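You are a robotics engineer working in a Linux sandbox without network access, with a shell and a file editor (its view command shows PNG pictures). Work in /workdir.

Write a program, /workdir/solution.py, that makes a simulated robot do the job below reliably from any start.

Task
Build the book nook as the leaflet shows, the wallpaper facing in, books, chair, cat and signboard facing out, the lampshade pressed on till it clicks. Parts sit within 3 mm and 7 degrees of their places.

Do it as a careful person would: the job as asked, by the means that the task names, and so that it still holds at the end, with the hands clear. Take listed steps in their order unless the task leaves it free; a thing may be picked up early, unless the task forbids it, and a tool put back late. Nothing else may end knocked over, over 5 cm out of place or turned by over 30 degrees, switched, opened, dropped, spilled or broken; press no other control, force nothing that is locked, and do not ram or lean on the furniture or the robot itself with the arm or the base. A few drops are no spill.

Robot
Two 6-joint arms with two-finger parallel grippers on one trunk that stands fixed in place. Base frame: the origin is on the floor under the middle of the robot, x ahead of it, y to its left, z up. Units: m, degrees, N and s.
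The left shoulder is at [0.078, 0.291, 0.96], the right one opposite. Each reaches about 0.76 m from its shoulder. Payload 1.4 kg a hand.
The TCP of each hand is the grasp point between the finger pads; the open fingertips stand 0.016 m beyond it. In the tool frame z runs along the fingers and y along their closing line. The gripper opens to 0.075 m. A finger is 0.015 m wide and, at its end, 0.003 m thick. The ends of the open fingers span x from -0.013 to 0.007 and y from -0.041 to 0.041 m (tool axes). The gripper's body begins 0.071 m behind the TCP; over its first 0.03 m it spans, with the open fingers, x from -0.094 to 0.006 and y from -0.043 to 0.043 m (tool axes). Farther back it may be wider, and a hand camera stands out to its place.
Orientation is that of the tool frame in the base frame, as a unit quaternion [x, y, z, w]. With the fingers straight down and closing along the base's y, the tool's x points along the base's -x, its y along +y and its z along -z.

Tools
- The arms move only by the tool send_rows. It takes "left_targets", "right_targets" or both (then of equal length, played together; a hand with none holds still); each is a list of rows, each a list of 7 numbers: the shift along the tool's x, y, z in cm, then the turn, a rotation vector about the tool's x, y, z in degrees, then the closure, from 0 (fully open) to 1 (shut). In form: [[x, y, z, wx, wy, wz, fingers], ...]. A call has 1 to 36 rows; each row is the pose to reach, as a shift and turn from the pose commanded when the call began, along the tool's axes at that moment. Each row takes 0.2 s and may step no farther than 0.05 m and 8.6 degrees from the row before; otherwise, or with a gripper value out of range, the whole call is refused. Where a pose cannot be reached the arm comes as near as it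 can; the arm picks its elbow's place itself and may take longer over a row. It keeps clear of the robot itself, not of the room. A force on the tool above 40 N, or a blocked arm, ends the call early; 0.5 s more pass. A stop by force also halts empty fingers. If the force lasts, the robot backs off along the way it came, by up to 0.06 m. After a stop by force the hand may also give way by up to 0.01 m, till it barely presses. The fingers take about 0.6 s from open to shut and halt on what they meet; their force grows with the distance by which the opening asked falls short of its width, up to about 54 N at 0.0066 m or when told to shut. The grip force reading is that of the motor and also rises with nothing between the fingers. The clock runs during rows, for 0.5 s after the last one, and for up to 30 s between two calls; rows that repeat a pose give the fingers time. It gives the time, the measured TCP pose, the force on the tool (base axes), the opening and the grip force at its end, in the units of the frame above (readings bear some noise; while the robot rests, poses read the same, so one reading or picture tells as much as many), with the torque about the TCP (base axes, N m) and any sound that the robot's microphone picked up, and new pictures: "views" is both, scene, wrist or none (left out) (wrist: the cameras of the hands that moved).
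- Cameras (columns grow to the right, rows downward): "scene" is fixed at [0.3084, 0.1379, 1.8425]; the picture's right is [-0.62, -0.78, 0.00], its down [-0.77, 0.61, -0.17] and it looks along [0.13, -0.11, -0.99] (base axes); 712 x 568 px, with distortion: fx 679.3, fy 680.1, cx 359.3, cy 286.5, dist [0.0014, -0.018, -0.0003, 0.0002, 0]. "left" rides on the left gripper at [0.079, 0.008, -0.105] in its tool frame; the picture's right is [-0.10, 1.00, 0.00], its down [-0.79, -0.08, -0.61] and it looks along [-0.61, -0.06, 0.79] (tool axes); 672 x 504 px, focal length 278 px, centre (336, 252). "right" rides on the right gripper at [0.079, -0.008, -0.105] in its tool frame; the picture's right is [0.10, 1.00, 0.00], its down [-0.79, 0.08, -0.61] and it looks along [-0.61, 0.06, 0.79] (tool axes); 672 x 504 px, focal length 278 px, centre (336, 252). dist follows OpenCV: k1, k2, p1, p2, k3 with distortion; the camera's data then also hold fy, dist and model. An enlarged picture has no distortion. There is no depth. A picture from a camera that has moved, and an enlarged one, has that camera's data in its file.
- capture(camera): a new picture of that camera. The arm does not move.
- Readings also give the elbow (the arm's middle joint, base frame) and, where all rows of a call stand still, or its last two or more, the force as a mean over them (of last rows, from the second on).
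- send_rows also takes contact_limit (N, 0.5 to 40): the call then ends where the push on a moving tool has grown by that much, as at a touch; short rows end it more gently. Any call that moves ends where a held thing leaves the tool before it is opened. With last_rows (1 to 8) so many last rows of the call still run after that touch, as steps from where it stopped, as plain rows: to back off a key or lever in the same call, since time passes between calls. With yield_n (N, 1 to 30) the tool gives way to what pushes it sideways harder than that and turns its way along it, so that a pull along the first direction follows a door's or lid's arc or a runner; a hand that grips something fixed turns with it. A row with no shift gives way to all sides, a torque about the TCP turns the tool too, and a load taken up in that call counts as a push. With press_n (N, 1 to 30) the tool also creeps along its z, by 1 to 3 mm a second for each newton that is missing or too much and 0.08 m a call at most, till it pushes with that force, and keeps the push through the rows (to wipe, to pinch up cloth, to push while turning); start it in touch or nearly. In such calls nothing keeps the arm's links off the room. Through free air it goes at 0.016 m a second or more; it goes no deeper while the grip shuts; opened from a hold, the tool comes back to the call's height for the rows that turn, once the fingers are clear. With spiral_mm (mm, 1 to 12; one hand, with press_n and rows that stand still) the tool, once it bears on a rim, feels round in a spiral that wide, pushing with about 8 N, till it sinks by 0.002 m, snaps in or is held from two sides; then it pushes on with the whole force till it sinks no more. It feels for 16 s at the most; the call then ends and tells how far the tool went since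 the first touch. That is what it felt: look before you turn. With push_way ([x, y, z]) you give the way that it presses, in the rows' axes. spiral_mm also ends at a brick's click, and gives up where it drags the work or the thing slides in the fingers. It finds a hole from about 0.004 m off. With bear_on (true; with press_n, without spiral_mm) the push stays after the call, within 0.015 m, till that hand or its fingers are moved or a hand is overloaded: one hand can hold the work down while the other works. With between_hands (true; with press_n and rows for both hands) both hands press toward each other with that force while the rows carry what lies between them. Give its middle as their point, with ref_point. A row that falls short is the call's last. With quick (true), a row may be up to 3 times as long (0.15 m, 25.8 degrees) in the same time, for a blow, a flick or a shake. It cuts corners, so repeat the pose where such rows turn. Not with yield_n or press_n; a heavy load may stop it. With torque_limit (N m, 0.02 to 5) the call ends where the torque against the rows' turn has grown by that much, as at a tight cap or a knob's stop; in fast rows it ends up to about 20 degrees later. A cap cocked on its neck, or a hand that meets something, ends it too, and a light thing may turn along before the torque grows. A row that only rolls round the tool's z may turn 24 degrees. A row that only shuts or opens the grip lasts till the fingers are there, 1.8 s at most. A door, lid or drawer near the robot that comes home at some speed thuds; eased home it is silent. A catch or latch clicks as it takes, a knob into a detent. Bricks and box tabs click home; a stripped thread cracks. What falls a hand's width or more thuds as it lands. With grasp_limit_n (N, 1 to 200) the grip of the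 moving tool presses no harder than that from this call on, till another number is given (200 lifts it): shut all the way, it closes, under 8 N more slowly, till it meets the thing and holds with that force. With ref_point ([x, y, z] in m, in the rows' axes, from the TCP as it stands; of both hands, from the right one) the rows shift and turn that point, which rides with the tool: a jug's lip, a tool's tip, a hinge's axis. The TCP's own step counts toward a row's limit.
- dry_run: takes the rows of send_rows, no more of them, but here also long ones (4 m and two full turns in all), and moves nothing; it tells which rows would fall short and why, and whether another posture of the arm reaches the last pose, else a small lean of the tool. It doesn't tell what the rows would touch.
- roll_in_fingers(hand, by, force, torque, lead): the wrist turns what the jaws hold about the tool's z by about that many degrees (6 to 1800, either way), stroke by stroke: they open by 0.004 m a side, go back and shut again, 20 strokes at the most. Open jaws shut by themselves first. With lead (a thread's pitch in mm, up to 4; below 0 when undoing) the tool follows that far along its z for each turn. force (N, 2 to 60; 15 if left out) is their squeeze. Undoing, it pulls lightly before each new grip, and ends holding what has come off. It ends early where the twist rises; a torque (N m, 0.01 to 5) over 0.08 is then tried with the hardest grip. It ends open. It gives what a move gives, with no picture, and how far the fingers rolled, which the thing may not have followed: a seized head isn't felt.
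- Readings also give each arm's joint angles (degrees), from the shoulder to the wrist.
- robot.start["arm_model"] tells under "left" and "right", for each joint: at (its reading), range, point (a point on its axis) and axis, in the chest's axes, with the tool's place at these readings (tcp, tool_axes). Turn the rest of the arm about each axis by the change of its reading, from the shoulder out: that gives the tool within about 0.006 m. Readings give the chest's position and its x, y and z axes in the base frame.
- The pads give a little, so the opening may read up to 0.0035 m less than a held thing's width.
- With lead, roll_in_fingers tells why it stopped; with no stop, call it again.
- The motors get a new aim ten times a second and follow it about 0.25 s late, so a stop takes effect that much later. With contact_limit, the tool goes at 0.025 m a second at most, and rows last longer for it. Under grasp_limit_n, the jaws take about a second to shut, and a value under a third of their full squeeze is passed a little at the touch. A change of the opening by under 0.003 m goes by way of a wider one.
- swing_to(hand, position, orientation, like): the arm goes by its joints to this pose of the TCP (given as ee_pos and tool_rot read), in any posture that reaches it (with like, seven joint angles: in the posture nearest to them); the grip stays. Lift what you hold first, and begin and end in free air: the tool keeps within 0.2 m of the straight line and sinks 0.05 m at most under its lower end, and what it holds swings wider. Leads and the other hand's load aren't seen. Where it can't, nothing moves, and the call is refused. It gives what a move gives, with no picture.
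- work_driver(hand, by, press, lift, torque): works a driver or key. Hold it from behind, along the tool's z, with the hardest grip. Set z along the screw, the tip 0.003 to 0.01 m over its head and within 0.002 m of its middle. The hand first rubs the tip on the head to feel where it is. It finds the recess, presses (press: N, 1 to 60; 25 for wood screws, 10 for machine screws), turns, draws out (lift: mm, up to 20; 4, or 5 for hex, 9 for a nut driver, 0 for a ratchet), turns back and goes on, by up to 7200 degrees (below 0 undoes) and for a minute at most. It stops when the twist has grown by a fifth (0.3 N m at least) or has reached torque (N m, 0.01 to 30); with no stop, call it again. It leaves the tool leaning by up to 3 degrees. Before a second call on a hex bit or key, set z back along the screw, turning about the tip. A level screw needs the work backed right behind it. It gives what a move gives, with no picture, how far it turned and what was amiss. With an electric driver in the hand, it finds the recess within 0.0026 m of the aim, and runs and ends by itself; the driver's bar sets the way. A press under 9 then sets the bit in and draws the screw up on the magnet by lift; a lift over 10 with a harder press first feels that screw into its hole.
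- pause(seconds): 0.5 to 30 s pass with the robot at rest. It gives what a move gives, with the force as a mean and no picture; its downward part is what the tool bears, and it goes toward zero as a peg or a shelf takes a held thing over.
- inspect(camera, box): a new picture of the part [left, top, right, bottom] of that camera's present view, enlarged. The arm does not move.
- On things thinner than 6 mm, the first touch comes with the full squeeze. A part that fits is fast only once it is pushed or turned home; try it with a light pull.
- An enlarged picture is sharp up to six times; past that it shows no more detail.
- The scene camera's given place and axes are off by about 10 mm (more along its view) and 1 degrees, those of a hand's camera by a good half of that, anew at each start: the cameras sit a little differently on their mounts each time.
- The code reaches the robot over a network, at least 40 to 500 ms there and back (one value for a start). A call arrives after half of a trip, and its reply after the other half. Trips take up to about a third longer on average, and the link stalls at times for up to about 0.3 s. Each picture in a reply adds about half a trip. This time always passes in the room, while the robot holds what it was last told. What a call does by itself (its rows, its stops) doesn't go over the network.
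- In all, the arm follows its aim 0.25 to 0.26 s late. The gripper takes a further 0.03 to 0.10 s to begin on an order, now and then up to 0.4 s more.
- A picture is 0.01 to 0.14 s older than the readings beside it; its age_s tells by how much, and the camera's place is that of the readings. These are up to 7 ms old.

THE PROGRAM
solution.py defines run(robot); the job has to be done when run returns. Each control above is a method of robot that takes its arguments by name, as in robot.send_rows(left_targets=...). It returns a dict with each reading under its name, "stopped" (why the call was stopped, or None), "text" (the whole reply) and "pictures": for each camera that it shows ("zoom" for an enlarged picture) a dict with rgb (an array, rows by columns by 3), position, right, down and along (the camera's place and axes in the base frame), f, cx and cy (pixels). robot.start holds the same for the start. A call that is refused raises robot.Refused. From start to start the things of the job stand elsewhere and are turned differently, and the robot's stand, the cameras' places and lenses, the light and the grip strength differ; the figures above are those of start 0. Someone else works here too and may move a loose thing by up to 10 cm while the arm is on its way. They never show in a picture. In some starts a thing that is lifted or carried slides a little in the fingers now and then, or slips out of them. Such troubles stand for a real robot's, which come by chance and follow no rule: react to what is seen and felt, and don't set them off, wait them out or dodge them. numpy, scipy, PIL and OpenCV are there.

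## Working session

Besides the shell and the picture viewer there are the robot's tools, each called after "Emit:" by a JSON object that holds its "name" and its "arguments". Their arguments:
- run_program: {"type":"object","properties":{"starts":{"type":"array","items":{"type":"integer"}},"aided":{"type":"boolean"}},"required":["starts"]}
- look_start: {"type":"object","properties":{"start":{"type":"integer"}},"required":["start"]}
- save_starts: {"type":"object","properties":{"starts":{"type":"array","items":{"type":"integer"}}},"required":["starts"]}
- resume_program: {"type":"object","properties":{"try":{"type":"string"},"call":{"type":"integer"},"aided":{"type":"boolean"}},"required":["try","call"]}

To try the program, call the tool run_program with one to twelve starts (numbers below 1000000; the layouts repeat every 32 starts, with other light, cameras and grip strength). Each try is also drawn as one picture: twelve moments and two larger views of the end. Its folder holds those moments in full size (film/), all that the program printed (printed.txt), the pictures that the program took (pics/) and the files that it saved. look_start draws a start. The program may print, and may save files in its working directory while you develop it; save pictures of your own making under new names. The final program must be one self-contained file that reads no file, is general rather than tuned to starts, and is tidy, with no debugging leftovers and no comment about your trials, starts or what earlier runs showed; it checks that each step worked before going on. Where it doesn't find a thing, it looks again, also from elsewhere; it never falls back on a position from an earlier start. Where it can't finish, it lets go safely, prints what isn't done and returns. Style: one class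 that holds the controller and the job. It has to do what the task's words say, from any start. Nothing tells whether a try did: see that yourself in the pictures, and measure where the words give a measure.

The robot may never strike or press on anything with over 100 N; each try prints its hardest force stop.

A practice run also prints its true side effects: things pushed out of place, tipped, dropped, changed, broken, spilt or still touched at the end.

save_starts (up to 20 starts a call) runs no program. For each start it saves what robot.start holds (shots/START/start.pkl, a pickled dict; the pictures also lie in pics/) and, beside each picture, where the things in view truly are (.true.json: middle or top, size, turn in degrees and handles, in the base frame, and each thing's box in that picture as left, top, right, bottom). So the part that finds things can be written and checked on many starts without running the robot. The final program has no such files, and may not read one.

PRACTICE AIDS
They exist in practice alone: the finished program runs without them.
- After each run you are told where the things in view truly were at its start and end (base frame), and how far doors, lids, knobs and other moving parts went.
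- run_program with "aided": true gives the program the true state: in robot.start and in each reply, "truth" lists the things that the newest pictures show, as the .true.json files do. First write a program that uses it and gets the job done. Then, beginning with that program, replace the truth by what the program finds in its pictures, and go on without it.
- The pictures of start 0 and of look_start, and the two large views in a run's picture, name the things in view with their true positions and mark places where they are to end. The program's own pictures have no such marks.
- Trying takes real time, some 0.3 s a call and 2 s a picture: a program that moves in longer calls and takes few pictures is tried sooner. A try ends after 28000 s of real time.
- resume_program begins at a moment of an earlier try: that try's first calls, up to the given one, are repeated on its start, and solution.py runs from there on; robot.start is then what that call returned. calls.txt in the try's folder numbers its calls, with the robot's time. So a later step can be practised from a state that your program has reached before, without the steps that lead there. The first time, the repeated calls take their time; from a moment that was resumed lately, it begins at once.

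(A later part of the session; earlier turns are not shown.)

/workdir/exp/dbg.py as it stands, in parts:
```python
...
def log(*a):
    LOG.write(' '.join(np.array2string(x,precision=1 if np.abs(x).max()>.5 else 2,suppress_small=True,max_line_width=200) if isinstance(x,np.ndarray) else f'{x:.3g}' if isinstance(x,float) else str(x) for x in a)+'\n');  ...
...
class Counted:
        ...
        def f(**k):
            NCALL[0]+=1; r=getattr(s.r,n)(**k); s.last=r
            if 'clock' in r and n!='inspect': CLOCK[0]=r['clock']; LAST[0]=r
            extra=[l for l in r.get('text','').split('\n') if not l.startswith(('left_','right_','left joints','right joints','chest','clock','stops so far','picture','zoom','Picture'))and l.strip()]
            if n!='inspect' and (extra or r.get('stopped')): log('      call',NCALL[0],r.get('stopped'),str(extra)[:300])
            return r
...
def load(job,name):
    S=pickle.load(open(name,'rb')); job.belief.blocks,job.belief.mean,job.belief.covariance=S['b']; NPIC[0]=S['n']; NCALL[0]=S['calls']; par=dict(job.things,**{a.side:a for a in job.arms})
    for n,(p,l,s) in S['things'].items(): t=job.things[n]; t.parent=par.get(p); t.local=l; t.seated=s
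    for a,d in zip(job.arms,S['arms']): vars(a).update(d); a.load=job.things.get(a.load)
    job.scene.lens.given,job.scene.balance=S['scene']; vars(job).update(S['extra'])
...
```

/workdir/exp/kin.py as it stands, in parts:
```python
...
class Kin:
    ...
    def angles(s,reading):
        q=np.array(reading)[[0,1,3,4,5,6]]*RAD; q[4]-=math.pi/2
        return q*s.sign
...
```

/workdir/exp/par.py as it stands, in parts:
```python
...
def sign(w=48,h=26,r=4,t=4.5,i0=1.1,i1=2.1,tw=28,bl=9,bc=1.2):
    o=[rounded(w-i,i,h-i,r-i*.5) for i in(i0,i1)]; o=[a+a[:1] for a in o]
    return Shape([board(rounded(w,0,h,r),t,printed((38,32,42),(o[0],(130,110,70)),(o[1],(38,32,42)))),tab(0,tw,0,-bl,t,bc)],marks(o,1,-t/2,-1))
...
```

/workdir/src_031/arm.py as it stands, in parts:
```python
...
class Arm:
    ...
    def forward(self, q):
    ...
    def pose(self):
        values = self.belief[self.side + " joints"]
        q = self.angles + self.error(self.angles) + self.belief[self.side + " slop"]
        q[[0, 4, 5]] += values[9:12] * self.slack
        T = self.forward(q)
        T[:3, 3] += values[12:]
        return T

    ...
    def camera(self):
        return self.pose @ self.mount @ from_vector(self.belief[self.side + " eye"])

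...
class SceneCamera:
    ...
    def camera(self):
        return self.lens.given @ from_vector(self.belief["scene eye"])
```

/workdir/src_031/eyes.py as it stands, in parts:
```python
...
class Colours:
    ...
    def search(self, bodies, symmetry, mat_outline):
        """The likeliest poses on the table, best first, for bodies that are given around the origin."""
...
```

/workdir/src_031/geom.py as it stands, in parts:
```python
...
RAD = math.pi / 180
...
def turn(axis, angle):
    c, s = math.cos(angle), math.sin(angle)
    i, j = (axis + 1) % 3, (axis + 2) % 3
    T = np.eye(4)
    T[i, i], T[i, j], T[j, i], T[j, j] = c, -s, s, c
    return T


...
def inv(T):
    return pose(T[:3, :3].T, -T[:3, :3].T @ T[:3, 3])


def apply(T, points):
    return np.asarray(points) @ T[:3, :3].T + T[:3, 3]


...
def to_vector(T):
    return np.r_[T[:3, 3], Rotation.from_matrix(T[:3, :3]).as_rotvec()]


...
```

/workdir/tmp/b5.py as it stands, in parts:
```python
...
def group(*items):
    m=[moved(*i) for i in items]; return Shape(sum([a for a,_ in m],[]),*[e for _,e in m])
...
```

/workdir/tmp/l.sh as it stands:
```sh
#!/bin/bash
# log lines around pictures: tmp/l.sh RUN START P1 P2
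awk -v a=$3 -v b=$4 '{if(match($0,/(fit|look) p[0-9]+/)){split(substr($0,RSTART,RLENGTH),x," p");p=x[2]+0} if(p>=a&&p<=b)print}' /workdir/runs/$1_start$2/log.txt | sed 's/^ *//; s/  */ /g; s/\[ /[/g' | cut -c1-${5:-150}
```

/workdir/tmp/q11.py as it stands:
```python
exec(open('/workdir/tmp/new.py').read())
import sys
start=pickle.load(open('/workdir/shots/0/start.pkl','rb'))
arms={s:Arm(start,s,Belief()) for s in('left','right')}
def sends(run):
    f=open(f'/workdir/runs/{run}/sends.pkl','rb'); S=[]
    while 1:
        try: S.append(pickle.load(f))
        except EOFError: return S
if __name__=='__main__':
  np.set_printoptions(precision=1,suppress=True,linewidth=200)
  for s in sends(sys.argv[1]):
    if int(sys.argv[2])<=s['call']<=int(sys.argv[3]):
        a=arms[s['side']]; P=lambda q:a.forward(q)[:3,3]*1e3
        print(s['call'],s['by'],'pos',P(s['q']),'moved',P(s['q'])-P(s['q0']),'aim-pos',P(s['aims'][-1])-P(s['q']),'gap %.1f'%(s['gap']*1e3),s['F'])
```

```bash
cd /workdir; cat tmp/q14.py; python3 tmp/q14.py 2>&1 | tail -30
```

```text
exec(open('/workdir/tmp/q11.py').read().split("if __name__")[0])
np.set_printoptions(precision=2,suppress=True,linewidth=200)
for d in sorted(glob.glob('/workdir/runs/0[23][17]_start*')):
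    run=os.path.basename(d)
    if not os.path.exists(d+'/sends.pkl') or run<'027': continue
    S=sends(run)
    for side in('left','right'):
        X=[(np.degrees(s['aims'][-1]-s['q']),np.sign(s['aims'][-1]-s['aims'][-3]),np.degrees(s['q']-s['q0']),np.degrees(arms[side].bend(s['q'],-np.array(s['F']),np.zeros(3))),np.degrees(s['q'][2])) for s in S if s['side']==side and s['by']=='go']
        out=[]
        for j in(1,2,3):
            e=np.array([(x[0][j],np.sign(x[2][j]),x[4]) for x in X if abs(x[2][j])>1])
            if len(e)<6: continue
            c=np.linalg.lstsq(np.c_[np.ones(len(e)),e[:,1]],e[:,0],rcond=None)[0]; r=e[:,0]-c[0]-c[1]*e[:,1]
            out.append(f'J{j+1} lag {c[0]:5.2f} fr {c[1]:4.2f} sd {r.std():.2f} (near {r[e[:,2]<65].std():.2f} far {r[e[:,2]>=65].std():.2f})')
        print(run,side[0],len(X),' | '.join(out),'hid %.2f'%np.std([(x[3]-x[0])[2] for x in X]))
027_start32 l 197 J2 lag -0.34 fr 0.78 sd 0.44 (near 1.01 far 0.17) | J3 lag -0.03 fr 0.53 sd 0.64 (near 1.25 far 0.30) | J4 lag  0.13 fr 0.50 sd 0.41 (near 0.71 far 0.27) hid 0.85
027_start32 r 26 J2 lag -0.21 fr 0.88 sd 0.23 (near 0.34 far 0.16) | J3 lag  0.13 fr 0.47 sd 0.45 (near 0.67 far 0.30) | J4 lag -0.17 fr 0.47 sd 0.35 (near 0.43 far 0.27) hid 0.70
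027_start34 l 60 J2 lag -0.08 fr 0.86 sd 0.19 (near 0.21 far 0.19) | J3 lag -0.17 fr 0.52 sd 0.30 (near 0.41 far 0.24) | J4 lag  0.02 fr 0.41 sd 0.25 (near 0.31 far 0.22) hid 0.62
027_start34 r 47 J2 lag -0.17 fr 0.89 sd 0.18 (near 0.27 far 0.13) | J3 lag -0.04 fr 0.50 sd 0.29 (near 0.40 far 0.21) | J4 lag -0.07 fr 0.49 sd 0.31 (near 0.30 far 0.31) hid 0.52
027_start36 l 64 J2 lag -0.22 fr 0.87 sd 0.24 (near 0.18 far 0.24) | J3 lag -0.09 fr 0.56 sd 0.33 (near 0.26 far 0.34) | J4 lag  0.07 fr 0.49 sd 0.30 (near 0.24 far 0.31) hid 0.68
027_start36 r 55 J2 lag -0.17 fr 0.91 sd 0.27 (near 0.32 far 0.21) | J3 lag  0.02 fr 0.53 sd 0.37 (near 0.43 far 0.31) | J4 lag -0.01 fr 0.49 sd 0.28 (near 0.29 far 0.26) hid 0.85
027_start37 l 7 J4 lag  0.17 fr 0.56 sd 0.18 (near 0.00 far 0.17) hid 1.32
027_start37 r 55 J2 lag -0.11 fr 0.96 sd 0.30 (near 0.34 far 0.24) | J3 lag -0.28 fr 0.50 sd 0.49 (near 0.57 far 0.37) | J4 lag  0.07 fr 0.51 sd 0.38 (near 0.40 far 0.37) hid 0.75
027_start39 l 56 J2 lag -0.05 fr 0.84 sd 0.20 (near 0.26 far 0.17) | J3 lag -0.21 fr 0.63 sd 0.26 (near 0.36 far 0.21) | J4 lag  0.07 fr 0.52 sd 0.25 (near 0.29 far 0.24) hid 0.81
027_start39 r 89 J2 lag -0.11 fr 0.93 sd 0.24 (near 0.29 far 0.18) | J3 lag -0.09 fr 0.59 sd 0.39 (near 0.46 far 0.29) | J4 lag -0.05 fr 0.48 sd 0.36 (near 0.38 far 0.34) hid 0.77
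027_start42 l 194 J2 lag -0.06 fr 0.87 sd 0.18 (near 0.27 far 0.16) | J3 lag -0.19 fr 0.59 sd 0.30 (near 0.65 far 0.26) | J4 lag  0.11 fr 0.47 sd 0.30 (near 0.45 far 0.29) hid 0.58
027_start42 r 100 J2 lag -0.02 fr 0.86 sd 0.24 (near 0.29 far 0.22) | J3 lag -0.25 fr 0.54 sd 0.46 (near 0.65 far 0.38) | J4 lag  0.12 fr 0.43 sd 0.36 (near 0.43 far 0.32) hid 0.74
031_start65 l 61 J2 lag -0.08 fr 0.89 sd 0.24 (near 0.33 far 0.20) | J3 lag -0.31 fr 0.57 sd 0.51 (near 0.70 far 0.32) | J4 lag  0.08 fr 0.48 sd 0.39 (near 0.51 far 0.30) hid 0.97
031_start65 r 84 J2 lag -0.20 fr 0.87 sd 0.18 (near 0.21 far 0.17) | J3 lag  0.01 fr 0.56 sd 0.33 (near 0.36 far 0.31) | J4 lag -0.04 fr 0.49 sd 0.30 (near 0.28 far 0.31) hid 0.69
031_start66 l 19 J2 lag  0.01 fr 0.82 sd 0.26 (near 0.16 far 0.29) | J3 lag -0.37 fr 0.37 sd 0.43 (near 0.29 far 0.41) | J4 lag  0.15 fr 0.34 sd 0.32 (near 0.22 far 0.35) hid 0.89
031_start66 r 46 J2 lag -0.04 fr 0.92 sd 0.31 (near 0.39 far 0.26) | J3 lag -0.25 fr 0.56 sd 0.53 (near 0.69 far 0.36) | J4 lag -0.01 fr 0.48 sd 0.42 (near 0.47 far 0.35) hid 0.67
031_start69 l 137 J2 lag -0.24 fr 0.79 sd 0.24 (near 0.20 far 0.25) | J3 lag  0.13 fr 0.56 sd 0.38 (near 0.36 far 0.39) | J4 lag -0.09 fr 0.45 sd 0.29 (near 0.32 far 0.27) hid 0.80
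031_start69 r 124 J2 lag -0.17 fr 0.97 sd 0.22 (near 0.24 far 0.20) | J3 lag -0.15 fr 0.64 sd 0.42 (near 0.54 far 0.30) | J4 lag  0.08 fr 0.54 sd 0.33 (near 0.37 far 0.29) hid 0.79
031_start74 l 25 J2 lag -0.16 fr 0.93 sd 0.22 (near 0.29 far 0.18) | J3 lag -0.10 fr 0.50 sd 0.27 (near 0.01 far 0.24) | J4 lag -0.03 fr 0.55 sd 0.34 (near 0.43 far 0.28) hid 0.59
031_start74 r 181 J2 lag  0.15 fr 0.93 sd 0.38 (near 0.40 far 0.18) | J3 lag -0.53 fr 0.56 sd 0.68 (near 0.73 far 0.25) | J4 lag  0.36 fr 0.43 sd 0.49 (near 0.51 far 0.24) hid 1.07
```

```bash
cd /workdir; python3 tmp/sum.py 031 | cut -c1-1500; cat tmp/q13.py; cat tmp/q12.py
```

```text
65 stow front | stow back | slide floor@93 | watch | red she:4 | green s:4 | blue sh:3 | pot pla:3 | lamp st:3 | lampsha:3 | stow armchair | armchai:4 | footsto:4 | table l:5 | watch | table d:10 | watch | watch | teapot:11 | railing:5 | cat:4 | slide wall@472 | window :3 | picture:3 | slide wall@531 | slide wall@549 | clock w:5 | back be:3 | front b:3 | signboa:3 | END t1190 c650 p244 cpu75 []
66 stow front | stow back | !back beam is not where it was c92 p48 | slide floor@96 | red she:3 | green s:4 | blue sh:4 | pot pla:5 | lamp st:3 | lampsha:3 | stow armchair | !floor is not where it was c274 p115 | !red shelf cannot be found c338 p168 | !red shelf cannot be found c387 p207 | !red shelf cannot be found c438 p247 | !red shelf cannot be found c494 p293 | !red shelf cannot be found c542 p331 | !red shelf cannot be found c592 p371 | !red shelf cannot be found c643 p412 | !red shelf cannot be found c693 p452 | stow armchair | END t1200 c702 p454 cpu125 ['a
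69 stow front | stow back | slide floor@97 | !red shelf is not where it was c121 p57 | red she:3 | watch | green s:11 | blue sh:3 | watch | pot pla:12 | lamp st:3 | lampsha:3 | stow armchair | armchai:4 | watch | footsto:6 | table l:3 | watch | watch | !table disc does not go into its seat c464 p180 | table d:5 | teapot:3 | railing:3 | cat:3 | window :4 | picture:4 | slide wall@597 | clock w:5 | back be:4 | watch | watch | !front beam does not go into its seat c776 p278 | watch | watch | front b:30 | signboa:3 | END t1807 c917 p317 cpu136 []
74 stow front | stow back | slide floor@98 | red she:4 | stow green | green s:5 | blue sh:3 | pot pla:4 | lamp st:4 | lampsha:4 | stow armchair | armchai:5 | watch | watch | footsto:7 | table l:3 | table d:4 | watch | watch | !teapot does not go into its seat c455 p177 | watch | watch | watch | !teapot does not go into its seat c541 p205 | watch | watch | !teapot does not go into its seat c636 p236 | stow teapot | watch | !floor is not where it was c670 p248 | !red shelf cannot be found c812 p379 | EXC in body / in pose / in relative ValueError: matmul: Input operand 0 does not have enough dimensions (h | END t1198 c815 p380 cpu137 ['t
exec(open('/workdir/tmp/q11.py').read().split("if __name__")[0])
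np.set_printoptions(precision=2,suppress=True,linewidth=200)
for s in sends(sys.argv[1]):
    if int(sys.argv[2])<=s['call']<=int(sys.argv[3]):
        a=arms[s['side']]; q=s['q']; e=np.degrees(s['aims'][-1]-q); t=np.degrees(a.bend(q,-np.array(s['F']),np.zeros(3)))
        last=np.degrees(s['aims'][-1]-(s['aims'][-2] if len(s['aims'])>1 else s['a0']))
        print(s['call'],s['by'][:7].ljust(7),len(s['aims']),'q3 %.0f'%np.degrees(q[2]),'err',e[1:4],'byF',t[1:3],'hidden',(t-e)[1:3],'last step',last[1:4],'min q3 %.0f'%np.degrees(s['aims'][:,2].min()))
exec(open('/workdir/tmp/q11.py').read().split("if __name__")[0])
np.set_printoptions(precision=1,suppress=True,linewidth=200)
rows=[]
for d in sorted(glob.glob('/workdir/runs/0[23][17]_start*')):
    run=os.path.basename(d)
    if not os.path.exists(d+'/sends.pkl') or run<'027': continue
    S=sends(run); n=0
    for i,s in enumerate(S):
        if s['by'] in('relax','let_go'):
            a=arms[s['side']]; P=lambda q:a.forward(q)[:3,3]*1e3; m=P(s['q'])-P(s['q0']); n+=1
            rows.append((s['by'],m))
            if m[2]>2.2 or m[2]<-1 or np.hypot(*m[:2])>2.2: print(run,s['call'],s['by'],S[i-1]['by'],s['side'][0],s['load'] or S[i-1]['load'],'moved',m,'q',np.degrees(s['q'][1:4]),'dq',np.degrees(s['q']-s['q0']),'lag',np.degrees(s['lag'][1:4]),'fr',np.degrees(s['fr'][1:4]))
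for by in('relax','let_go'):
    M=np.array([m for b,m in rows if b==by]); print(by,len(M),np.percentile(M[:,2],[5,50,95]),np.percentile(np.hypot(M[:,0],M[:,1]),[50,95]))
```

```bash
cd /workdir; cat > tmp/lk.sh <<'E'
#!/bin/bash
# looks of a part: tmp/lk.sh RUN START NAME
grep -E "(look|WATCH|APPROVE) p[0-9]+ $3|> (take|mount).* $3|TROUBLE.*$3" /workdir/runs/$1_start$2/log.txt | sed 's/^ *//; s/  */ /g; s/\[ /[/g; s/before//; s/after/->/' | sed "s/$3 //" | cut -c1-130
E
chmod +x tmp/lk.sh; for a in "69 green" "69 pot" "69 table.disc" "65 table.disc" "65 teapot" "74 footstool" "69 footstool"; do echo == $a; tmp/lk.sh 031 $a; done
```

```text
== 69 green
> take right shelf lean 22.5 head 180 skew 0 [545.4 -113. 740. -140.9] t333 c148 cpu25
> mount shelf gap 18.9 in hand [-5.3 0.5 -31.4 -34.9 0.2 -176.4] t345 c156 cpu25
look p71 shelf  [-0.4 1.8 23.5 0.1 -2.2 0.2] -> [-0.7 2.9 22.2 0.1 -2.6 0.1] 
look p72 shelf  [-1. 0.6 12.6 -0.7 -1.2 0. ] -> [-2. 0.9 11.1 -0.8 -1.4 -0. ] UNSEEN
look p73 shelf  [-0.7 1.8 11.6 -1. -0.8 -0. ] -> [-0.3 3.3 10.1 -0.8 -1.3 -0.2] 
look p74 shelf  [0.2 0.7 10.1 -0.9 -0.9 0. ] -> [-0.8 1.3 8.4 -0.9 -1.2 0. ] 
look p75 shelf  [-1.3 -1.4 6.3 0.1 0.4 0.2] -> [-1.3 -0.2 5.1 0. 0.2 -0. ] UNSEEN
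look p76 shelf  [-0.6 -0. 8.8 -1. -1.2 0.1] -> [-0.9 1.1 8.3 -1. -1.3 0. ] 
look p77 shelf  [-1.9 1. 6.5 0.1 0.6 0.1] -> [-1.8 2.6 5.9 0.1 0.5 -0.1] UNSEEN
WATCH p78 shelf  [-3.1 3.2 24.4 0.3 0.7 -0. ] -> [-4.2 3.7 25.6 0.4 0.8 -0. ]
look p79 shelf  [-0.5 -0.7 7.6 -1. -1.1 0. ] -> [-1.2 0.5 6.8 -1. -1.3 0. ] UNSEEN
look p80 shelf  [-2.7 -1.2 6.4 0.4 0.6 0.2] -> [-1.8 0.9 4.8 0.3 0.4 0.2] 
look p81 shelf  [1.9 0.7 9.3 -1. -0.8 -0.1] -> [1. 1.3 9.1 -1. -0.9 -0.1] 
look p82 shelf  [1.9 -0.2 0.8 -0.1 0. -0. ] -> [0.3 0.1 0.34 -0.23 -0.01 -0.08] 
APPROVE p83 shelf True [0.05 0.12 0.03 -0.15 -0.33 -0.14]
== 69 pot
> take right plant lean 47 head 15 skew 0 [702.9 -383.1 740. 0.1] t430 c211 cpu30
> mount plant gap 15.8 in hand [-10.3 0.3 -20.3 -5.9 48. -13.1] t446 c219 cpu30
look p94 plant  [-0.2 -1.1 20.3 0.9 3.5 -0.2] -> [-1.4 1. 19.1 0.7 3.4 0.2] 
look p95 plant  [1.7 -3.8 4.7 0.6 0.6 0.1] -> [1. -3. 4.8 0.4 0.6 0.1] 
look p96 plant  [-1.7 1.3 11.3 1.8 1.5 0.1] -> [-2.2 2.5 10.9 1.6 1.4 0. ] UNSEEN
look p97 plant  [0.6 1.3 9.6 1.6 1.3 -0. ] -> [0.2 2.7 9.3 1.5 1.1 -0.2] UNSEEN
look p98 plant  [-0.7 3.7 5.6 0.7 0.6 -0.2] -> [-1.7 4.1 5. 0.5 0.8 -0.3] 
look p99 plant  [0.5 0.3 9.6 1.6 1.2 -0.1] -> [-0.8 2. 8.5 1.5 1.1 0.1] UNSEEN
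look p100 plant  [-0.1 -0.5 9.8 1.7 1.2 -0.1] -> [-1.3 1.6 8.9 1.4 1.2 0.1] 
look p101 plant  [-0.1 -0.1 10.1 1.5 1.2 -0. ] -> [-1. 1.8 9.5 1.4 1.4 0. ] 
look p102 plant  [-1.8 1.6 5.5 0.4 0.3 0. ] -> [-1.2 3.6 4.8 0.2 0.3 -0.4] 
WATCH p103 plant  [-2.6 2.7 21.5 0.3 0.4 -0.1] -> [-4. 3.6 22.7 0.7 1.3 -0.2]
look p104 plant  [0.6 1.8 10.6 1.6 1.3 -0.3] -> [-0.4 2.7 9.9 1.4 1.2 -0.4] UNSEEN
look p105 plant  [0.4 0.4 9.2 1.5 1. -0.1] -> [-0.3 0.6 8. 1.4 1.1 0.1] 
look p106 plant  [-0.8 -1.2 0.9 -0.2 -0.1 0.1] -> [-0.6 0.2 0.2 -0.1 -0.1 -0.1] 
APPROVE p107 plant True [-0.2 0.18 0.06 -0.07 0.44 0. ]
== 69 table.disc
> take right lean -7.5 head 0 skew 0 [448.9 -249.7 740. 0.1] t723 c380 cpu45
> mount gap 32.1 in hand [1.1 0.4 -17.8 0. -8.4 -0.2] t740 c388 cpu46
look p156  [-1. -1.1 22. 0.3 0. 0.1] -> [-3.4 -1.3 19.9 0.3 0.2 0. ] 
look p157  [-1.6 0.7 12.2 1.3 1.7 0.2] -> [-3.3 1.7 10.6 1.3 1.7 0. ] 
look p158  [0.3 -0.7 9.5 1. 1.4 0.1] -> [-1.2 1. 8.3 1. 1.5 -0.2] 
look p159  [0.9 1.4 5.8 0.3 0.1 -0.2] -> [-1.3 1.7 4.4 0.3 -0. -0.2] 
look p160  [-1.8 -0.7 10.3 0.9 1.6 0. ] -> [-2.5 1.1 8.8 0.9 1.5 -0.2] 
look p161  [-0.8 -0.2 9.2 1.1 1.3 0.1] -> [-2.1 1. 7.8 1. 1.4 -0.1] 
look p162  [0.9 0.6 9.2 1. 1.4 -0.2] -> [-1.3 0.6 8.3 1. 1.4 -0.1] 
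look p163  [0.6 -0.3 5.6 0.1 -0.2 0.1] -> [-1.4 0.9 4.5 0.2 -0.1 -0.2] 
WATCH p163  [-1.9 -0.4 21.6 0. -0.2 0.1] -> [-1.9 -0.4 21.6 0. -0.2 0.1]
look p164  [-0.5 -0.6 10.3 1. 1.6 0. ] -> [-1.9 0.1 8.8 0.9 1.6 -0.1] 
look p165  [1. -0.6 9.8 1.1 1.3 -0.2] -> [-0.8 0.6 8.4 1. 1.4 -0.4] 
look p166  [0. -0.4 5.8 0.1 -0.1 0. ] -> [-1.2 0.9 4.6 0.1 -0.1 -0.3] 
look p167  [-0. 0.3 10.8 1.1 1.6 0.1] -> [-1.6 0.8 9.2 0.9 1.6 -0.1] 
look p168  [2.2 1.1 7.8 0.9 1.3 -0.3] -> [-0. 1.4 7. 0.8 1.4 -0.4] 
look p169  [0.5 1.8 5.8 0.3 -0. -0.1] -> [-0.6 2.8 4.2 0.2 -0. -0.2] 
look p170  [-1.8 -1.8 9.9 0.8 1.3 -0.2] -> [-3.1 -1.2 8.4 0.7 1.2 -0.2] 
look p171  [0.8 -1.3 9.3 0.9 1.4 -0.1] -> [-1.6 -2. 8.2 0.8 1.3 -0.2] 
look p172  [-0.9 -0.7 5.9 0.2 -0.2 -0.1] -> [-2.2 -0.2 4.4 0.1 -0.3 -0.2] 
WATCH p172  [-4. 0.8 24.2 0.4 0.1 -0. ] -> [-4. 0.8 24.2 0.4 0.1 -0. ]
look p173  [-0.5 -0.8 9.4 1. 1.6 0.1] -> [-1.3 0.4 7.8 0.9 1.5 -0.1] 
look p174  [-0.3 1.2 5.5 0.3 0.1 0.1] -> [-1.9 1.8 4.2 0.3 0. -0.1] 
look p175  [-0.2 1.7 9. 0.9 1.3 0.1] -> [-1.1 2.5 7.6 0.7 1.3 -0. ] 
look p176  [2.1 2.5 7.3 1. 1.2 0. ] -> [0.7 3.4 6.3 0.9 1.2 -0.1] 
look p177  [2.5 1.4 8.3 0.8 1.1 -0. ] -> [1.7 2.7 6.8 0.6 0.9 -0.3] 
look p178  [1.4 3.1 5. 0.2 0. 0.1] -> [0.2 3.8 4.3 0. -0. -0.1] 
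look p179  [-1.9 -3.1 9.8 1. 1.5 0. ] -> [-2.7 -2.5 8.2 1. 1.4 -0.1] 
look p180  [-2.4 -2.8 5.1 0.2 -0.1 0.2] -> [-3.6 -1.9 4.4 0.2 -0.1 0. ] 
!! TROUBLE the does not go into its seat t844 c464 p180
> mount gap 32.1 in hand [1.6 0.2 -17.7 -0.2 -8.1 0.1] t857 c468 cpu53
look p182  [1.2 -1. 19.7 0. -0.2 -0.1] -> [-1.2 -1.4 18.8 -0.1 -0.2 -0.2] 
look p183  [0.4 -0.3 6.2 0.6 1. -0.1] -> [-0.6 0.8 5.2 0.6 0.9 -0.2] 
look p184  [-0.1 -0.5 10.3 1.1 1.6 0.1] -> [-1.8 0.3 9.2 1. 1.6 -0. ] 
look p185  [-0.1 1.4 9.6 0.9 1.4 -0. ] -> [-2.6 1. 8.8 0.9 1.5 -0.1] 
look p186  [0.6 -1.5 0.9 -0.2 -0.3 0.2] -> [-0.7 -0.5 -0.1 -0.3 -0.4 -0. ] 
APPROVE p187 True [-0.46 -0.17 0. -0.09 0.18 -0. ]
== 65 table.disc
> take right lean -7.5 head 345 skew 0 [416.7 -356.2 740. 0. ] t590 c327 cpu39
> mount gap 32.5 in hand [3.8 0.5 -16.8 -1.3 -8.3 14.9] t606 c335 cpu39
look p139  [-0. -0.6 22.1 1. -0.3 0.1] -> [-0.7 0.4 21.3 1.2 -0.5 -0. ] 
look p140  [-1.4 2.6 14.3 1.7 1.5 -0.2] -> [-2.2 3.6 13.4 1.6 1.4 -0.2] 
look p141  [0.5 -1.1 9.1 1.4 1.3 -0. ] -> [-0.1 0.1 8.3 1.4 1.1 -0. ] 
look p142  [-1.4 0.2 5.5 -0.1 -0. 0.1] -> [-1.7 1.5 4.1 -0.2 -0.3 -0.1] 
look p143  [0. -0.9 8.1 0.8 1.1 -0. ] -> [-2. -0.8 6.1 0.7 1.1 0.1] 
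look p144  [-0.9 0.3 9. 1.2 1.1 0.1] -> [-1.5 1.4 8.3 1. 0.9 -0. ] 
look p145  [-0.4 0.2 9.1 1.1 1. -0.1] -> [-1.2 1.1 8.2 1. 0.9 -0.1] 
look p146  [-0.1 1.7 5.1 0.3 0.3 -0.3] -> [-1.7 2. 4.1 0.2 0. -0.1] 
WATCH p147  [-2.3 1.7 20.7 0.4 0.2 -0. ] -> [-1.4 4.2 21.4 2.8 -1.2 0. ]
look p148  [0.2 0.1 10.4 1.3 1.1 -0. ] -> [-0.9 -0.8 9.3 -0.5 1.8 -0.2] 
look p149  [0.4 0.4 0.9 -0.4 -0.1 -0.3] -> [-0.6 1.2 0.2 -0.6 -0.1 -0.4] 
APPROVE p150 True [-0.6 0.5 -0. 0.1 0.1 -0. ]
== 65 teapot
> take right lean 30 head 135 skew 0 [492.2 -349.1 739.7 -156.3] t673 c372 cpu43
> mount gap 15.2 in hand [-3.6 0.7 -20.1 -36.7 13.6 -133.3] t690 c380 cpu43
look p154  [-0.1 1.7 21.6 3.4 2.1 -0.4] -> [0.4 2.4 21.1 3.5 1.9 -0.3] UNSEEN
WATCH p155  [0.4 2.4 21.1 3.5 1.9 -0.3] -> [0.4 2.4 21.2 3.5 1.9 -0.3]
look p156  [0.5 0.5 10.5 1.8 1. 0. ] -> [0.4 0.9 10.2 0.6 -0.3 0.2] 
look p157  [-1.2 0.7 3.7 -0.1 0.2 -0. ] -> [-0.7 1. 3. -0. 0.1 -0.1] UNSEEN
look p158  [-0.7 -0.1 11.4 1.4 1. 0.1] -> [-0.9 0.7 10.1 1.3 0.8 0.1] UNSEEN
look p159  [-1.9 0.2 3.8 0.3 0.3 0.2] -> [-1.4 0.9 2.9 0.3 0.1 0.2] UNSEEN
WATCH p160  [-1. 0.5 20.1 0.3 0.2 0.2] -> [-1. 0.5 20. 0.3 0.2 0.1]
look p161  [0.1 -1. 8.7 1.2 0.8 0.1] -> [-0.1 0.9 8.7 0.6 -0.5 -0.6] 
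look p162  [-1.1 0.4 4. 0.3 0.3 -0. ] -> [0.1 1.5 3.1 0.2 0.2 -0.1] UNSEEN
look p163  [1.4 -1. 10.1 1.7 1.1 0.1] -> [0.7 -0. 9.1 1.7 1. 0.1] UNSEEN
look p164  [0.6 -0.5 3.5 0.2 0.2 0. ] -> [0.2 0.4 3. 0.2 0.1 0.1] UNSEEN
look p165  [-0.5 0.9 9. 1.3 1. -0.2] -> [-1.4 2. 8.9 1.3 0.9 -0.2] UNSEEN
look p166  [-1.3 0.2 0.1 -0.3 -0.1 0. ] -> [-1.4 1.5 -0.6 -0.3 -0.1 -0. ] UNSEEN
APPROVE p167 True [-0. -0. -0. 0.4 -0.5 -0.9]
== 74 footstool
> take right lean 7.5 head 345 skew 0 [348.1 -338.8 740. -0. ] t531 c304 cpu39
> mount gap 19.3 in hand [1.6 0.1 -21.4 -0.6 7. 15.3] t551 c313 cpu39
look p128  [0.5 -0.5 22.6 1.4 1.4 0. ] -> [-0.3 -1.2 21.2 1.1 1. 0.1] UNSEEN
WATCH p128  [-0.3 -1.2 21.2 1.1 1. 0.1] -> [-0.3 -1.2 21.2 1.1 1. 0.1]
look p129  [0.2 -0.1 9.4 0.8 1.5 0.2] -> [0.6 0. 8.2 0.6 1.4 0.1] UNSEEN
look p130  [1.4 -0.4 6. -0.1 -0.3 -0.1] -> [2.3 0.1 4.3 -0.1 -0.6 -0.3] UNSEEN
look p131  [-0.1 -0.5 10.5 0.6 1.5 -0. ] -> [0.7 -1.1 8.6 0.4 1.2 -0.1] UNSEEN
look p132  [1.1 -0.6 5.7 -0. -0.3 -0. ] -> [1.9 -0.5 4.3 -0.1 -0.6 -0. ] UNSEEN
WATCH p133  [4. -3.1 19.3 -0.4 -1.1 0.3] -> [4. -3.1 19.3 -0.4 -1.1 0.3]
look p134  [-0.6 -0.2 9.3 0.8 1.6 -0.2] -> [0.3 -0.8 7.5 0.6 1.2 -0.3] UNSEEN
look p135  [0.1 -0.3 1.3 0. 0.1 0.1] -> [0.33 -0.11 -0.03 0.05 -0.18 0.1 ] UNSEEN
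APPROVE p136 True [0.27 -0. -0.01 -0.21 0.05 0. ]
== 69 footstool
> take right lean 7.5 head 0 skew 0 [399. -329.3 740. -0. ] t630 c330 cpu41
> mount gap 19.3 in hand [0.9 0.8 -22. 1. 7.3 -0. ] t644 c338 cpu42
look p138  [0.2 -0.7 22. 0.2 -1.1 0.1] -> [-2.2 -2.3 20.3 -0. -1.3 -0.2] UNSEEN
WATCH p139  [-2.2 -2.3 20.3 -0. -1.3 -0.2] -> [-2. -1.9 20.1 1.4 -2.1 -0.2]
look p140  [-1.1 0.3 10.7 1.4 1.2 0.2] -> [-1.7 0.6 10.2 1.3 0.9 -0. ] UNSEEN
look p141  [1.6 -0.3 8.9 1.3 1.1 0. ] -> [0.7 0.8 8.4 1.2 1. -0.3] UNSEEN
look p142  [-0.9 0.3 4.9 0.1 -0. 0.1] -> [-2. 0.9 4.2 0. -0. -0.2] UNSEEN
look p143  [-0.5 0. 11.6 1.3 1.4 0. ] -> [-1.5 -0.1 10.8 0. 1.7 -0.1] 
look p144  [1.1 -1. 0.5 -0.4 -0.2 -0.1] -> [0.21 -0.12 -0.1 -0.39 -0.24 -0.41] UNSEEN
APPROVE p145 True [0.21 -0.05 -0.01 -0.2 -0.06 0. ]
```

```bash
cd /workdir; tmp/l.sh 031 69 160 166 | grep -v "^call"; cat > tmp/q15.py <<'E'
import re,glob,numpy as np
np.set_printoptions(precision=2,suppress=True,linewidth=200)
for d in sorted(glob.glob('/workdir/runs/0[23][17]_start*')):
    if d[-11:]<'027': continue
    X=[]
    for l in open(d+'/log.txt'):
        m=re.search(r'look p\d+ (.*?) before \[(.*?)\] after \[(.*?)\]',l)
        if m and not any(w in m.group(1) for w in('wall','beam')): X.append(np.array(m.group(3).split(),float)-np.array(m.group(2).split(),float))
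    X=np.array(X); print(d[-11:],len(X),'mean',np.median(X,0)[:3],'mad',1.48*np.median(np.abs(X-np.median(X,0)),0)[:3])
E
python3 tmp/q15.py; grep -h offsets runs/031_start*/log.txt | cut -c1-170
```

```text
fit p160 r floor 0.87 n360 d [0.6 0.1 1.7 0. -0.1 0. ] sd [1.1 0.9 1.1 0.2 0.2 0.2] 0.1s
fit p160 r table leg 0.85 n35 d [-0.08 -0.13 -0.03 -0.03 -0.05 -0.01] sd [0.18 0.18 0.28 0.3 0.29 0.1 ] 0.0s
fit p160 r table disc 0.94 n123 d [-0.04 -0. 0.07 0.06 0.08 0.02] sd [0.22 0.17 0.32 0.36 0.33 0.47] 0.0s
look p160 table disc before [-1.8 -0.7 10.3 0.9 1.6 0. ] after [-2.5 1.1 8.8 0.9 1.5 -0.2] 
fit p161 r floor 0.88 n355 d [0.5 -0.2 1.5 0. -0.2 0.1] sd [1.1 0.9 1.1 0.2 0.2 0.2] 0.1s
fit p161 r table leg 0.82 n29 d [-0.15 -0.06 -0.06 0.02 -0.03 -0.01] sd [0.18 0.17 0.28 0.29 0.29 0.09] 0.0s
fit p161 r table disc 0.97 n123 d [-0.04 -0.01 0.07 0.04 0.07 0.01] sd [0.22 0.17 0.31 0.36 0.33 0.46] 0.0s
look p161 table disc before [-0.8 -0.2 9.2 1.1 1.3 0.1] after [-2.1 1. 7.8 1. 1.4 -0.1] 
fit p162 r floor 0.87 n369 d [1.1 0.6 1.4 -0. -0.1 -0.1] sd [1.1 0.9 1.1 0.2 0.2 0.2] 0.1s
fit p162 r table leg 0.77 n33 d [-0.06 -0.06 -0.03 0. -0.03 -0.01] sd [0.18 0.17 0.28 0.29 0.28 0.09] 0.0s
fit p162 r table leg 0.80 n37 d [-0. -0.1 -0. 0.7 -0.1 -0. ] sd [0.5 0.5 0.3 2.5 0.3 0.5] 0.0s
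fit p162 r table disc 0.91 n123 d [-0.04 -0. 0.07 0.02 0.04 0.02] sd [0.21 0.17 0.3 0.36 0.33 0.44] 0.0s
look p162 table disc before [0.9 0.6 9.2 1. 1.4 -0.2] after [-1.3 0.6 8.3 1. 1.4 -0.1] 
fit p163 r floor 0.86 n334 d [0.2 -0.8 1.3 -0. -0.2 0.2] sd [1.3 1.1 1.2 0.2 0.2 0.3] 0.1s
fit p163 r table leg 0.67 n21 d [-0.1 -0.11 -0.04 0.02 -0.01 -0.01] sd [0.17 0.17 0.28 0.29 0.28 0.1 ] 0.0s
fit p163 r table leg 0.62 n20 d [-0.1 -0.1 -0. 0.5 -0. -0. ] sd [0.5 0.5 0.3 2.5 0.3 0.5] 0.0s
fit p163 r table disc 0.88 n124 d [-0.04 -0.02 0.08 -0.04 0.03 0.01] sd [0.21 0.17 0.3 0.36 0.33 0.43] 0.0s
look p163 table disc before [0.6 -0.3 5.6 0.1 -0.2 0.1] after [-1.4 0.9 4.5 0.2 -0.1 -0.2] 
WATCH p163 table disc before [-1.9 -0.4 21.6 0. -0.2 0.1] after [-1.9 -0.4 21.6 0. -0.2 0.1]
fit p164 r floor 0.89 n365 d [0.4 0.6 1.6 0.1 -0.1 -0. ] sd [1.1 0.9 1.1 0.2 0.2 0.2] 0.1s
fit p164 r table leg 0.81 n27 d [-0.14 -0.12 -0.09 0.04 -0.03 -0.02] sd [0.18 0.17 0.28 0.29 0.28 0.1 ] 0.0s
fit p164 r table disc 0.95 n124 d [-0.03 -0. 0.04 -0.01 0.01 0. ] sd [0.21 0.17 0.29 0.36 0.33 0.41] 0.0s
look p164 table disc before [-0.5 -0.6 10.3 1. 1.6 0. ] after [-1.9 0.1 8.8 0.9 1.6 -0.1] 
fit p165 r floor 0.88 n369 d [0.2 -0.4 1.4 0. -0.1 0.1] sd [1.1 0.9 1.1 0.2 0.2 0.2] 0.1s
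fit p165 r table leg 0.83 n28 d [-0.1 -0.05 -0.05 0.03 -0.02 -0.01] sd [0.17 0.17 0.28 0.28 0.28 0.1 ] 0.0s
fit p165 r table disc 0.95 n124 d [-0.02 -0.01 0.04 -0.03 0. 0.01] sd [0.21 0.17 0.29 0.36 0.33 0.4 ] 0.0s
look p165 table disc before [1. -0.6 9.8 1.1 1.3 -0.2] after [-0.8 0.6 8.4 1. 1.4 -0.4] 
fit p166 r floor 0.88 n330 d [0.4 -0.3 1.2 -0. -0.2 0.1] sd [1.3 1.1 1.2 0.2 0.2 0.3] 0.1s
fit p166 r table leg 0.77 n17 d [-0.08 -0.11 -0.04 0.02 -0. -0.01] sd [0.17 0.17 0.28 0.28 0.28 0.1 ] 0.0s
fit p166 r table leg 0.72 n27 d [-0.05 -0.2 -0.04 0.08 -0.03 -0.01] sd [0.5 0.5 0.3 2.5 0.3 0.5] 0.0s
fit p166 r table disc 0.87 n124 d [-0.01 -0.01 0.03 0.03 -0.02 -0. ] sd [0.21 0.17 0.29 0.36 0.33 0.39] 0.0s
look p166 table disc before [0. -0.4 5.8 0.1 -0.1 0. ] after [-1.2 0.9 4.6 0.1 -0.1 -0.3] 
027_start32 91 mean [ 0.3  0.3 -0.1] mad [0.59 0.74 0.59]
027_start34 46 mean [ 0.03  0.6  -0.5 ] mad [0.6  0.54 1.41]
027_start36 52 mean [-0.05  0.07 -0.6 ] mad [0.67 0.78 1.18]
027_start37 27 mean [ 0.6 -0.9 -0.3] mad [0.59 0.59 0.74]
027_start39 72 mean [ 0.4   0.1  -0.19] mad [1.04 1.18 0.45]
027_start42 208 mean [ 0.   0.8 -0.2] mad [0.89 0.59 0.59]
031_start65 66 mean [-0.4  0.5 -0.9] mad [0.74 0.66 0.74]
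031_start66 23 mean [ 0.2 -0.5 -0.2] mad [0.89 0.59 0.74]
031_start69 90 mean [-1.    0.8  -0.95] mad [0.89 0.67 0.67]
031_start74 127 mean [ 0.5  0.1 -0.8] mad [0.59 0.74 0.8 ]
left offsets [ 0.8  0.1 -0.3  2.4 -0.3 -1.3] sag [-0.2  2.8  2.9] backlash [-0.16 -0.1   0.01] eye [ 2.2 -1.7 -8.3  0.5  0.3  0.4] lag [ 0.03  0.06 -0.13 -0.01  0.09  0.0
right offsets [ 0.4 -0.  -0.5  1.5  0.2 -0.1] sag [0.4 1.5 2.2] backlash [-0.06  0.03 -0.03] eye [-3.8 -0.   6.  -0.1 -0.  -0.1] lag [ 0.03 -0.01 -0.05 -0.03  0.05  0.02]
left offsets [-0.6 -0.8  0.3 -0.1  0.4  3.4] sag [ 0.9 -0.2  1.1] backlash [-0.02  0.17  0.04] eye [ 2.5 -3.9  0.2  0.2  0.3  0.2] lag [ 0.07  0.09 -0.22 -0.02  0.01  0.1
right offsets [-1.7  0.4  0.4  2.4 -1.8  1.7] sag [-0.4  0.7  1. ] backlash [-0.15  0.04 -0.21] eye [  4.2  -5.3 -16.   -0.5  -0.3   0.4] lag [-0.04 -0.1   0.18 -0.2  -0.
left offsets [ 1.   0.  -1.2 -1.   1.7 -0.9] sag [1.3 1.6 3.2] backlash [-0.2  -0.01  0.08] eye [-3.   0.3 -1.6 -0.1 -0.5  0.3] lag [ 0.07 -0.03  0.    0.03 -0.01  0.03] 
right offsets [ 0.6 -0.4 -0.5 -2.6  1.6 -4. ] sag [0.8 1.4 1.8] backlash [-0.08 -0.06 -0.01] eye [-5.1 -8.1  3.8  0.   0.5 -0.3] lag [-0.   -0.01 -0.1   0.06  0.03 -0.04]
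left offsets [-0.4 -0.2 -1.   2.1 -1.2  0.1] sag [0.5 3.3 2.7] backlash [-0.18 -0.07  0.05] eye [ 3.9 -1.1  4.6 -0.  -0.2  0.1] lag [ 0.03  0.06 -0.12  0.02  0.05  0.  ] 
right offsets [ 0.1  0.   0.2  1.9  0.1 -2.2] sag [-0.2  1.   2.4] backlash [-0.16 -0.01 -0.1 ] eye [ 1.8 -3.2 10.6  0.4  0.6 -0.2] lag [ 0.04  0.12 -0.26  0.07  0.03  0.
```

```bash
cd /workdir; cat tmp/q11.py | head -20; cat > tmp/q16.py <<'E'
exec(open('/workdir/tmp/q11.py').read().split("if __name__")[0]); from sd import rd
np.set_printoptions(precision=2,suppress=True,linewidth=200)
rows=[]
for d in sorted(glob.glob('/workdir/runs/0[23][17]_start*')):
    run=os.path.basename(d)
    if run<'027': continue
    S=sends(run); F=[f for f in rd(d+'/fits.pkl') if f['name']=='floor' and f['eye']!='scene' and f['support']>.75 and not f['held']]
    St=pickle.load(open(d+'/last.pkl','rb'))
    for k,side in enumerate(('left','right')):
        a=arms[side]; b=a.belief; b.blocks,b.mean,b.covariance=St['b']; b.mean=b.mean.copy(); b[side+' slop'][:]=0; a.mount=St['arms'][k]['mount']
        ev=sorted([(s['call'],0,s) for s in S if s['side']==side]+[(f['call'],1,f) for f in F if f['eye']==side],key=lambda e:e[:2]); last=None; a.slack=np.zeros(3); path=0; by=set()
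        for c,t,e in ev:
            if not t:
                for q in list(e['aims'][[len(e['aims'])//2]])*(len(e['aims'])>4)+[e['q']]:
                    step=q-a.angles; a.angles=q; a.slack=np.clip(a.slack+step[[0,4,5]]/(.1*RAD),-1,1); path+=np.abs(step).max()
                by.add(e['by']); continue
            G=a.camera@inv(e['cam'])@e['pose']   # floor as the plain model sees it
            if last is not None:
                M=G@inv(last[0]); p=a.pose[:3,3]; dv=(apply(M,p)-p)@turn(2,a.angles[0])[:3,:3]*1e3
                rows.append((np.abs(a.angles-last[1]).max()/RAD,path/RAD,'press' in by,*dv,*(to_vector(M)[3:]@turn(2,a.angles[0])[:3,:3]/RAD)))
            last=G,a.angles; path=0; by=set()
R=np.array(rows); R=R[np.abs(R[:,3:6]).max(1)<8]
for pr in(0,1):
  for lo,hi in((0,1),(1,2),(2,4),(4,8),(8,16),(16,32),(32,64),(64,400)):
    X=R[(R[:,0]>=lo)&(R[:,0]<hi)&(R[:,2]==pr)]
    if len(X)>3: print(pr,lo,hi,len(X),'mad',1.48*np.median(np.abs(X[:,3:]),0),'median',np.median(X[:,3:6],0))
E
python3 tmp/q16.py
```

```text
exec(open('/workdir/tmp/new.py').read())
import sys
start=pickle.load(open('/workdir/shots/0/start.pkl','rb'))
arms={s:Arm(start,s,Belief()) for s in('left','right')}
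def sends(run):
    f=open(f'/workdir/runs/{run}/sends.pkl','rb'); S=[]
    while 1:
        try: S.append(pickle.load(f))
        except EOFError: return S
if __name__=='__main__':
  np.set_printoptions(precision=1,suppress=True,linewidth=200)
  for s in sends(sys.argv[1]):
    if int(sys.argv[2])<=s['call']<=int(sys.argv[3]):
        a=arms[s['side']]; P=lambda q:a.forward(q)[:3,3]*1e3
        print(s['call'],s['by'],'pos',P(s['q']),'moved',P(s['q'])-P(s['q0']),'aim-pos',P(s['aims'][-1])-P(s['q']),'gap %.1f'%(s['gap']*1e3),s['F'])
0 0 1 104 mad [0.42 1.9  0.35 0.1  0.12 0.2 ] median [-0.17  0.14 -0.03]
0 1 2 41 mad [0.24 1.48 0.41 0.06 0.08 0.21] median [-0.04 -0.16 -0.1 ]
0 2 4 108 mad [0.3  1.21 0.43 0.09 0.1  0.18] median [ 0.02 -0.04 -0.01]
0 4 8 144 mad [0.35 0.96 0.63 0.07 0.11 0.14] median [0.14 0.16 0.35]
0 8 16 119 mad [0.47 0.81 0.76 0.08 0.14 0.15] median [0.26 0.01 0.45]
0 16 32 48 mad [0.57 1.08 0.68 0.15 0.19 0.2 ] median [-0.04 -0.01 -0.2 ]
0 32 64 79 mad [1.06 1.56 1.48 0.27 0.3  0.2 ] median [ 0.02  0.24 -0.2 ]
0 64 400 88 mad [1.31 1.34 1.15 0.15 0.3  0.22] median [0.31 0.2  0.04]
1 0 1 7 mad [0.56 1.   0.54 0.11 0.14 0.3 ] median [-0.08  0.17 -0.16]
1 1 2 8 mad [0.27 1.03 0.42 0.09 0.1  0.17] median [ 0.04 -0.05  0.28]
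1 2 4 93 mad [0.35 1.46 0.46 0.1  0.09 0.25] median [0.09 0.52 0.16]
1 4 8 69 mad [0.41 1.43 0.58 0.1  0.14 0.23] median [-0.17 -0.3  -0.19]
1 8 16 70 mad [0.53 1.38 0.67 0.06 0.09 0.21] median [-0.28 -0.39 -0.31]
1 16 32 13 mad [0.66 2.06 0.99 0.2  0.12 0.17] median [-0.08 -0.45 -0.32]
1 32 64 8 mad [0.69 2.17 1.37 0.19 0.12 0.24] median [0.02 0.42 0.31]
1 64 400 10 mad [1.26 2.57 1.99 0.34 0.36 0.3 ] median [-0.76 -1.74 -0.71]
```

```bash
cd /workdir; cat > tmp/q17.py <<'E'
exec(open('/workdir/tmp/q11.py').read().split("if __name__")[0])
np.set_printoptions(precision=2,suppress=True,linewidth=200)
FR=np.array([.2,.89,.55,.48,.2,.2])*RAD; AL=[]
im=np.full((900,1400,3),255,np.uint8); row=0; oth=[]
for d in sorted(glob.glob('/workdir/runs/0[23][17]_start*')):
    run=os.path.basename(d)
    if run<'027': continue
    S=sends(run)
    for side in('left','right'):
        a=arms[side]; X=[]
        for s in S:
            if s['side']!=side or s['by'] not in('go','follow'): continue
            way=s['q']-s['q0'] if s['by']=='go' else s['aims'][-1]-s['aims'][max(-4,-len(s['aims']))]
            oth.append(np.r_[(s['aims'][-1]-s['q'])/RAD,way/RAD])
            if np.abs(way[1:4]).min()<.6*RAD or s['by']!='go': continue
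            A=a.forward(s['aims'][-1]); Q=s['q']+FR*np.sign(way); Q[[0,4,5]]=s['aims'][-1][[0,4,5]]; P=a.forward(Q)
            R=turn(2,s['q'][0])[:3,:3]; dv=(A[:3,3]-P[:3,3])@R*1e3; X.append((s['call'],dv[0],dv[2],(s['aims'][-1]-Q)[1:4].sum()/RAD,s['q'][2]/RAD,*np.sign(way[1:4])))
        X=np.array(X)
        if len(X)<25: continue
        AL.append(X); Z=X[:,1:4]-np.median(X[:,1:4],0); Z=np.clip(Z,-4,4)
        print(run,side[0],len(X),'median',np.median(X[:,1:4],0),'mad',1.48*np.median(np.abs(Z),0),'ac1',(Z[1:]*Z[:-1]).mean(0)/(Z*Z).mean(0),'ac4',(Z[4:]*Z[:-4]).mean(0)/(Z*Z).mean(0))
X=np.concatenate(AL); X=X[np.abs(X[:,1:3]).max(1)<7]
for j,n in((1,'radial'),(2,'vert'),(3,'pitch')):
    A=np.c_[np.ones(len(X)),(X[:,4]-80)/30,X[:,5:8]]; c=np.linalg.lstsq(A,X[:,j],rcond=None)[0]; print(n,c,(X[:,j]-A@c).std())
O=np.array(oth)
for j in range(6):
    k=np.abs(O[:,6+j])>1; A=np.c_[np.ones(k.sum()),np.sign(O[k,6+j])]; y=O[k,j].clip(-2,2); c=np.linalg.lstsq(A,y,rcond=None)[0]; print('J',j+1,c,1.48*np.median(np.abs(y-A@c)))
E
python3 tmp/q17.py
```

```text
027_start32 l 163 median [ 0.12  1.83 -0.17] mad [0.99 1.6  0.3 ] ac1 [-0.07  0.07  0.06] ac4 [0.11 0.17 0.12]
027_start34 l 45 median [ 0.94  0.92 -0.22] mad [0.84 1.11 0.21] ac1 [-0.11 -0.09  0.06] ac4 [-0.07  0.01 -0.01]
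027_start34 r 37 median [ 0.81  1.99 -0.28] mad [0.63 1.11 0.18] ac1 [-0.02  0.21  0.11] ac4 [ 0.43  0.08 -0.02]
027_start36 l 50 median [ 0.39  1.7  -0.2 ] mad [0.75 1.21 0.27] ac1 [-0.33 -0.26 -0.15] ac4 [ 0.29  0.09 -0.04]
027_start36 r 47 median [ 0.45  1.56 -0.21] mad [0.93 0.94 0.17] ac1 [-0.46 -0.06 -0.16] ac4 [-0.   -0.02 -0.1 ]
027_start37 r 47 median [ 1.21  2.17 -0.22] mad [0.97 1.16 0.24] ac1 [-0.09  0.16 -0.07] ac4 [ 0.02 -0.15  0.05]
027_start39 l 46 median [ 1.1   1.34 -0.23] mad [0.52 0.98 0.27] ac1 [0.05 0.06 0.14] ac4 [-0.05 -0.02  0.13]
027_start39 r 71 median [ 1.02  1.55 -0.26] mad [0.91 0.89 0.23] ac1 [-0.16  0.17  0.11] ac4 [-0.02 -0.13 -0.14]
027_start42 l 182 median [ 0.97  1.13 -0.15] mad [0.88 0.93 0.18] ac1 [ 0.03  0.04 -0.15] ac4 [-0.08 -0.02  0.16]
027_start42 r 78 median [ 1.18  1.35 -0.16] mad [1.04 1.29 0.2 ] ac1 [-0.08 -0.   -0.04] ac4 [-0.13 -0.   -0.1 ]
031_start65 l 43 median [ 1.41  1.97 -0.26] mad [0.87 1.3  0.24] ac1 [0.11 0.3  0.04] ac4 [-0.12 -0.08 -0.07]
031_start65 r 71 median [ 0.42  1.66 -0.18] mad [0.84 1.03 0.2 ] ac1 [-0.06 -0.02 -0.05] ac4 [0.14 0.13 0.08]
031_start66 r 36 median [ 1.26  1.93 -0.23] mad [0.85 1.1  0.2 ] ac1 [-0.14  0.17 -0.16] ac4 [ 0.03  0.05 -0.15]
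031_start69 l 111 median [ 0.16  1.28 -0.22] mad [0.92 1.56 0.26] ac1 [ 0.09 -0.16 -0.32] ac4 [ 0.19 -0.16 -0.24]
031_start69 r 106 median [ 0.87  2.34 -0.27] mad [0.77 0.81 0.15] ac1 [ 0.02 -0.07 -0.05] ac4 [0.05 0.12 0.08]
031_start74 r 149 median [ 0.86  1.06 -0.07] mad [1.05 0.87 0.26] ac1 [ 0.22 -0.07  0.32] ac4 [ 0.1  -0.04  0.21]
radial [0.83 0.25 0.36 1.21 1.25] 1.0626574540658387
vert [ 1.68 -0.11  0.49  0.45  0.5 ] 1.1856172249067376
pitch [-0.2  -0.03 -0.05 -0.21 -0.23] 0.2567364667543611
J 1 [0.01 0.29] 0.12267831685008468
J 2 [-0.1   0.83] 0.2476917687460339
J 3 [-0.15  0.55] 0.35656998556080044
J 4 [0.07 0.46] 0.3206949962727302
J 5 [0.01 0.47] 0.1840764226213135
J 6 [0.01 0.37] 0.1812520595041313
```

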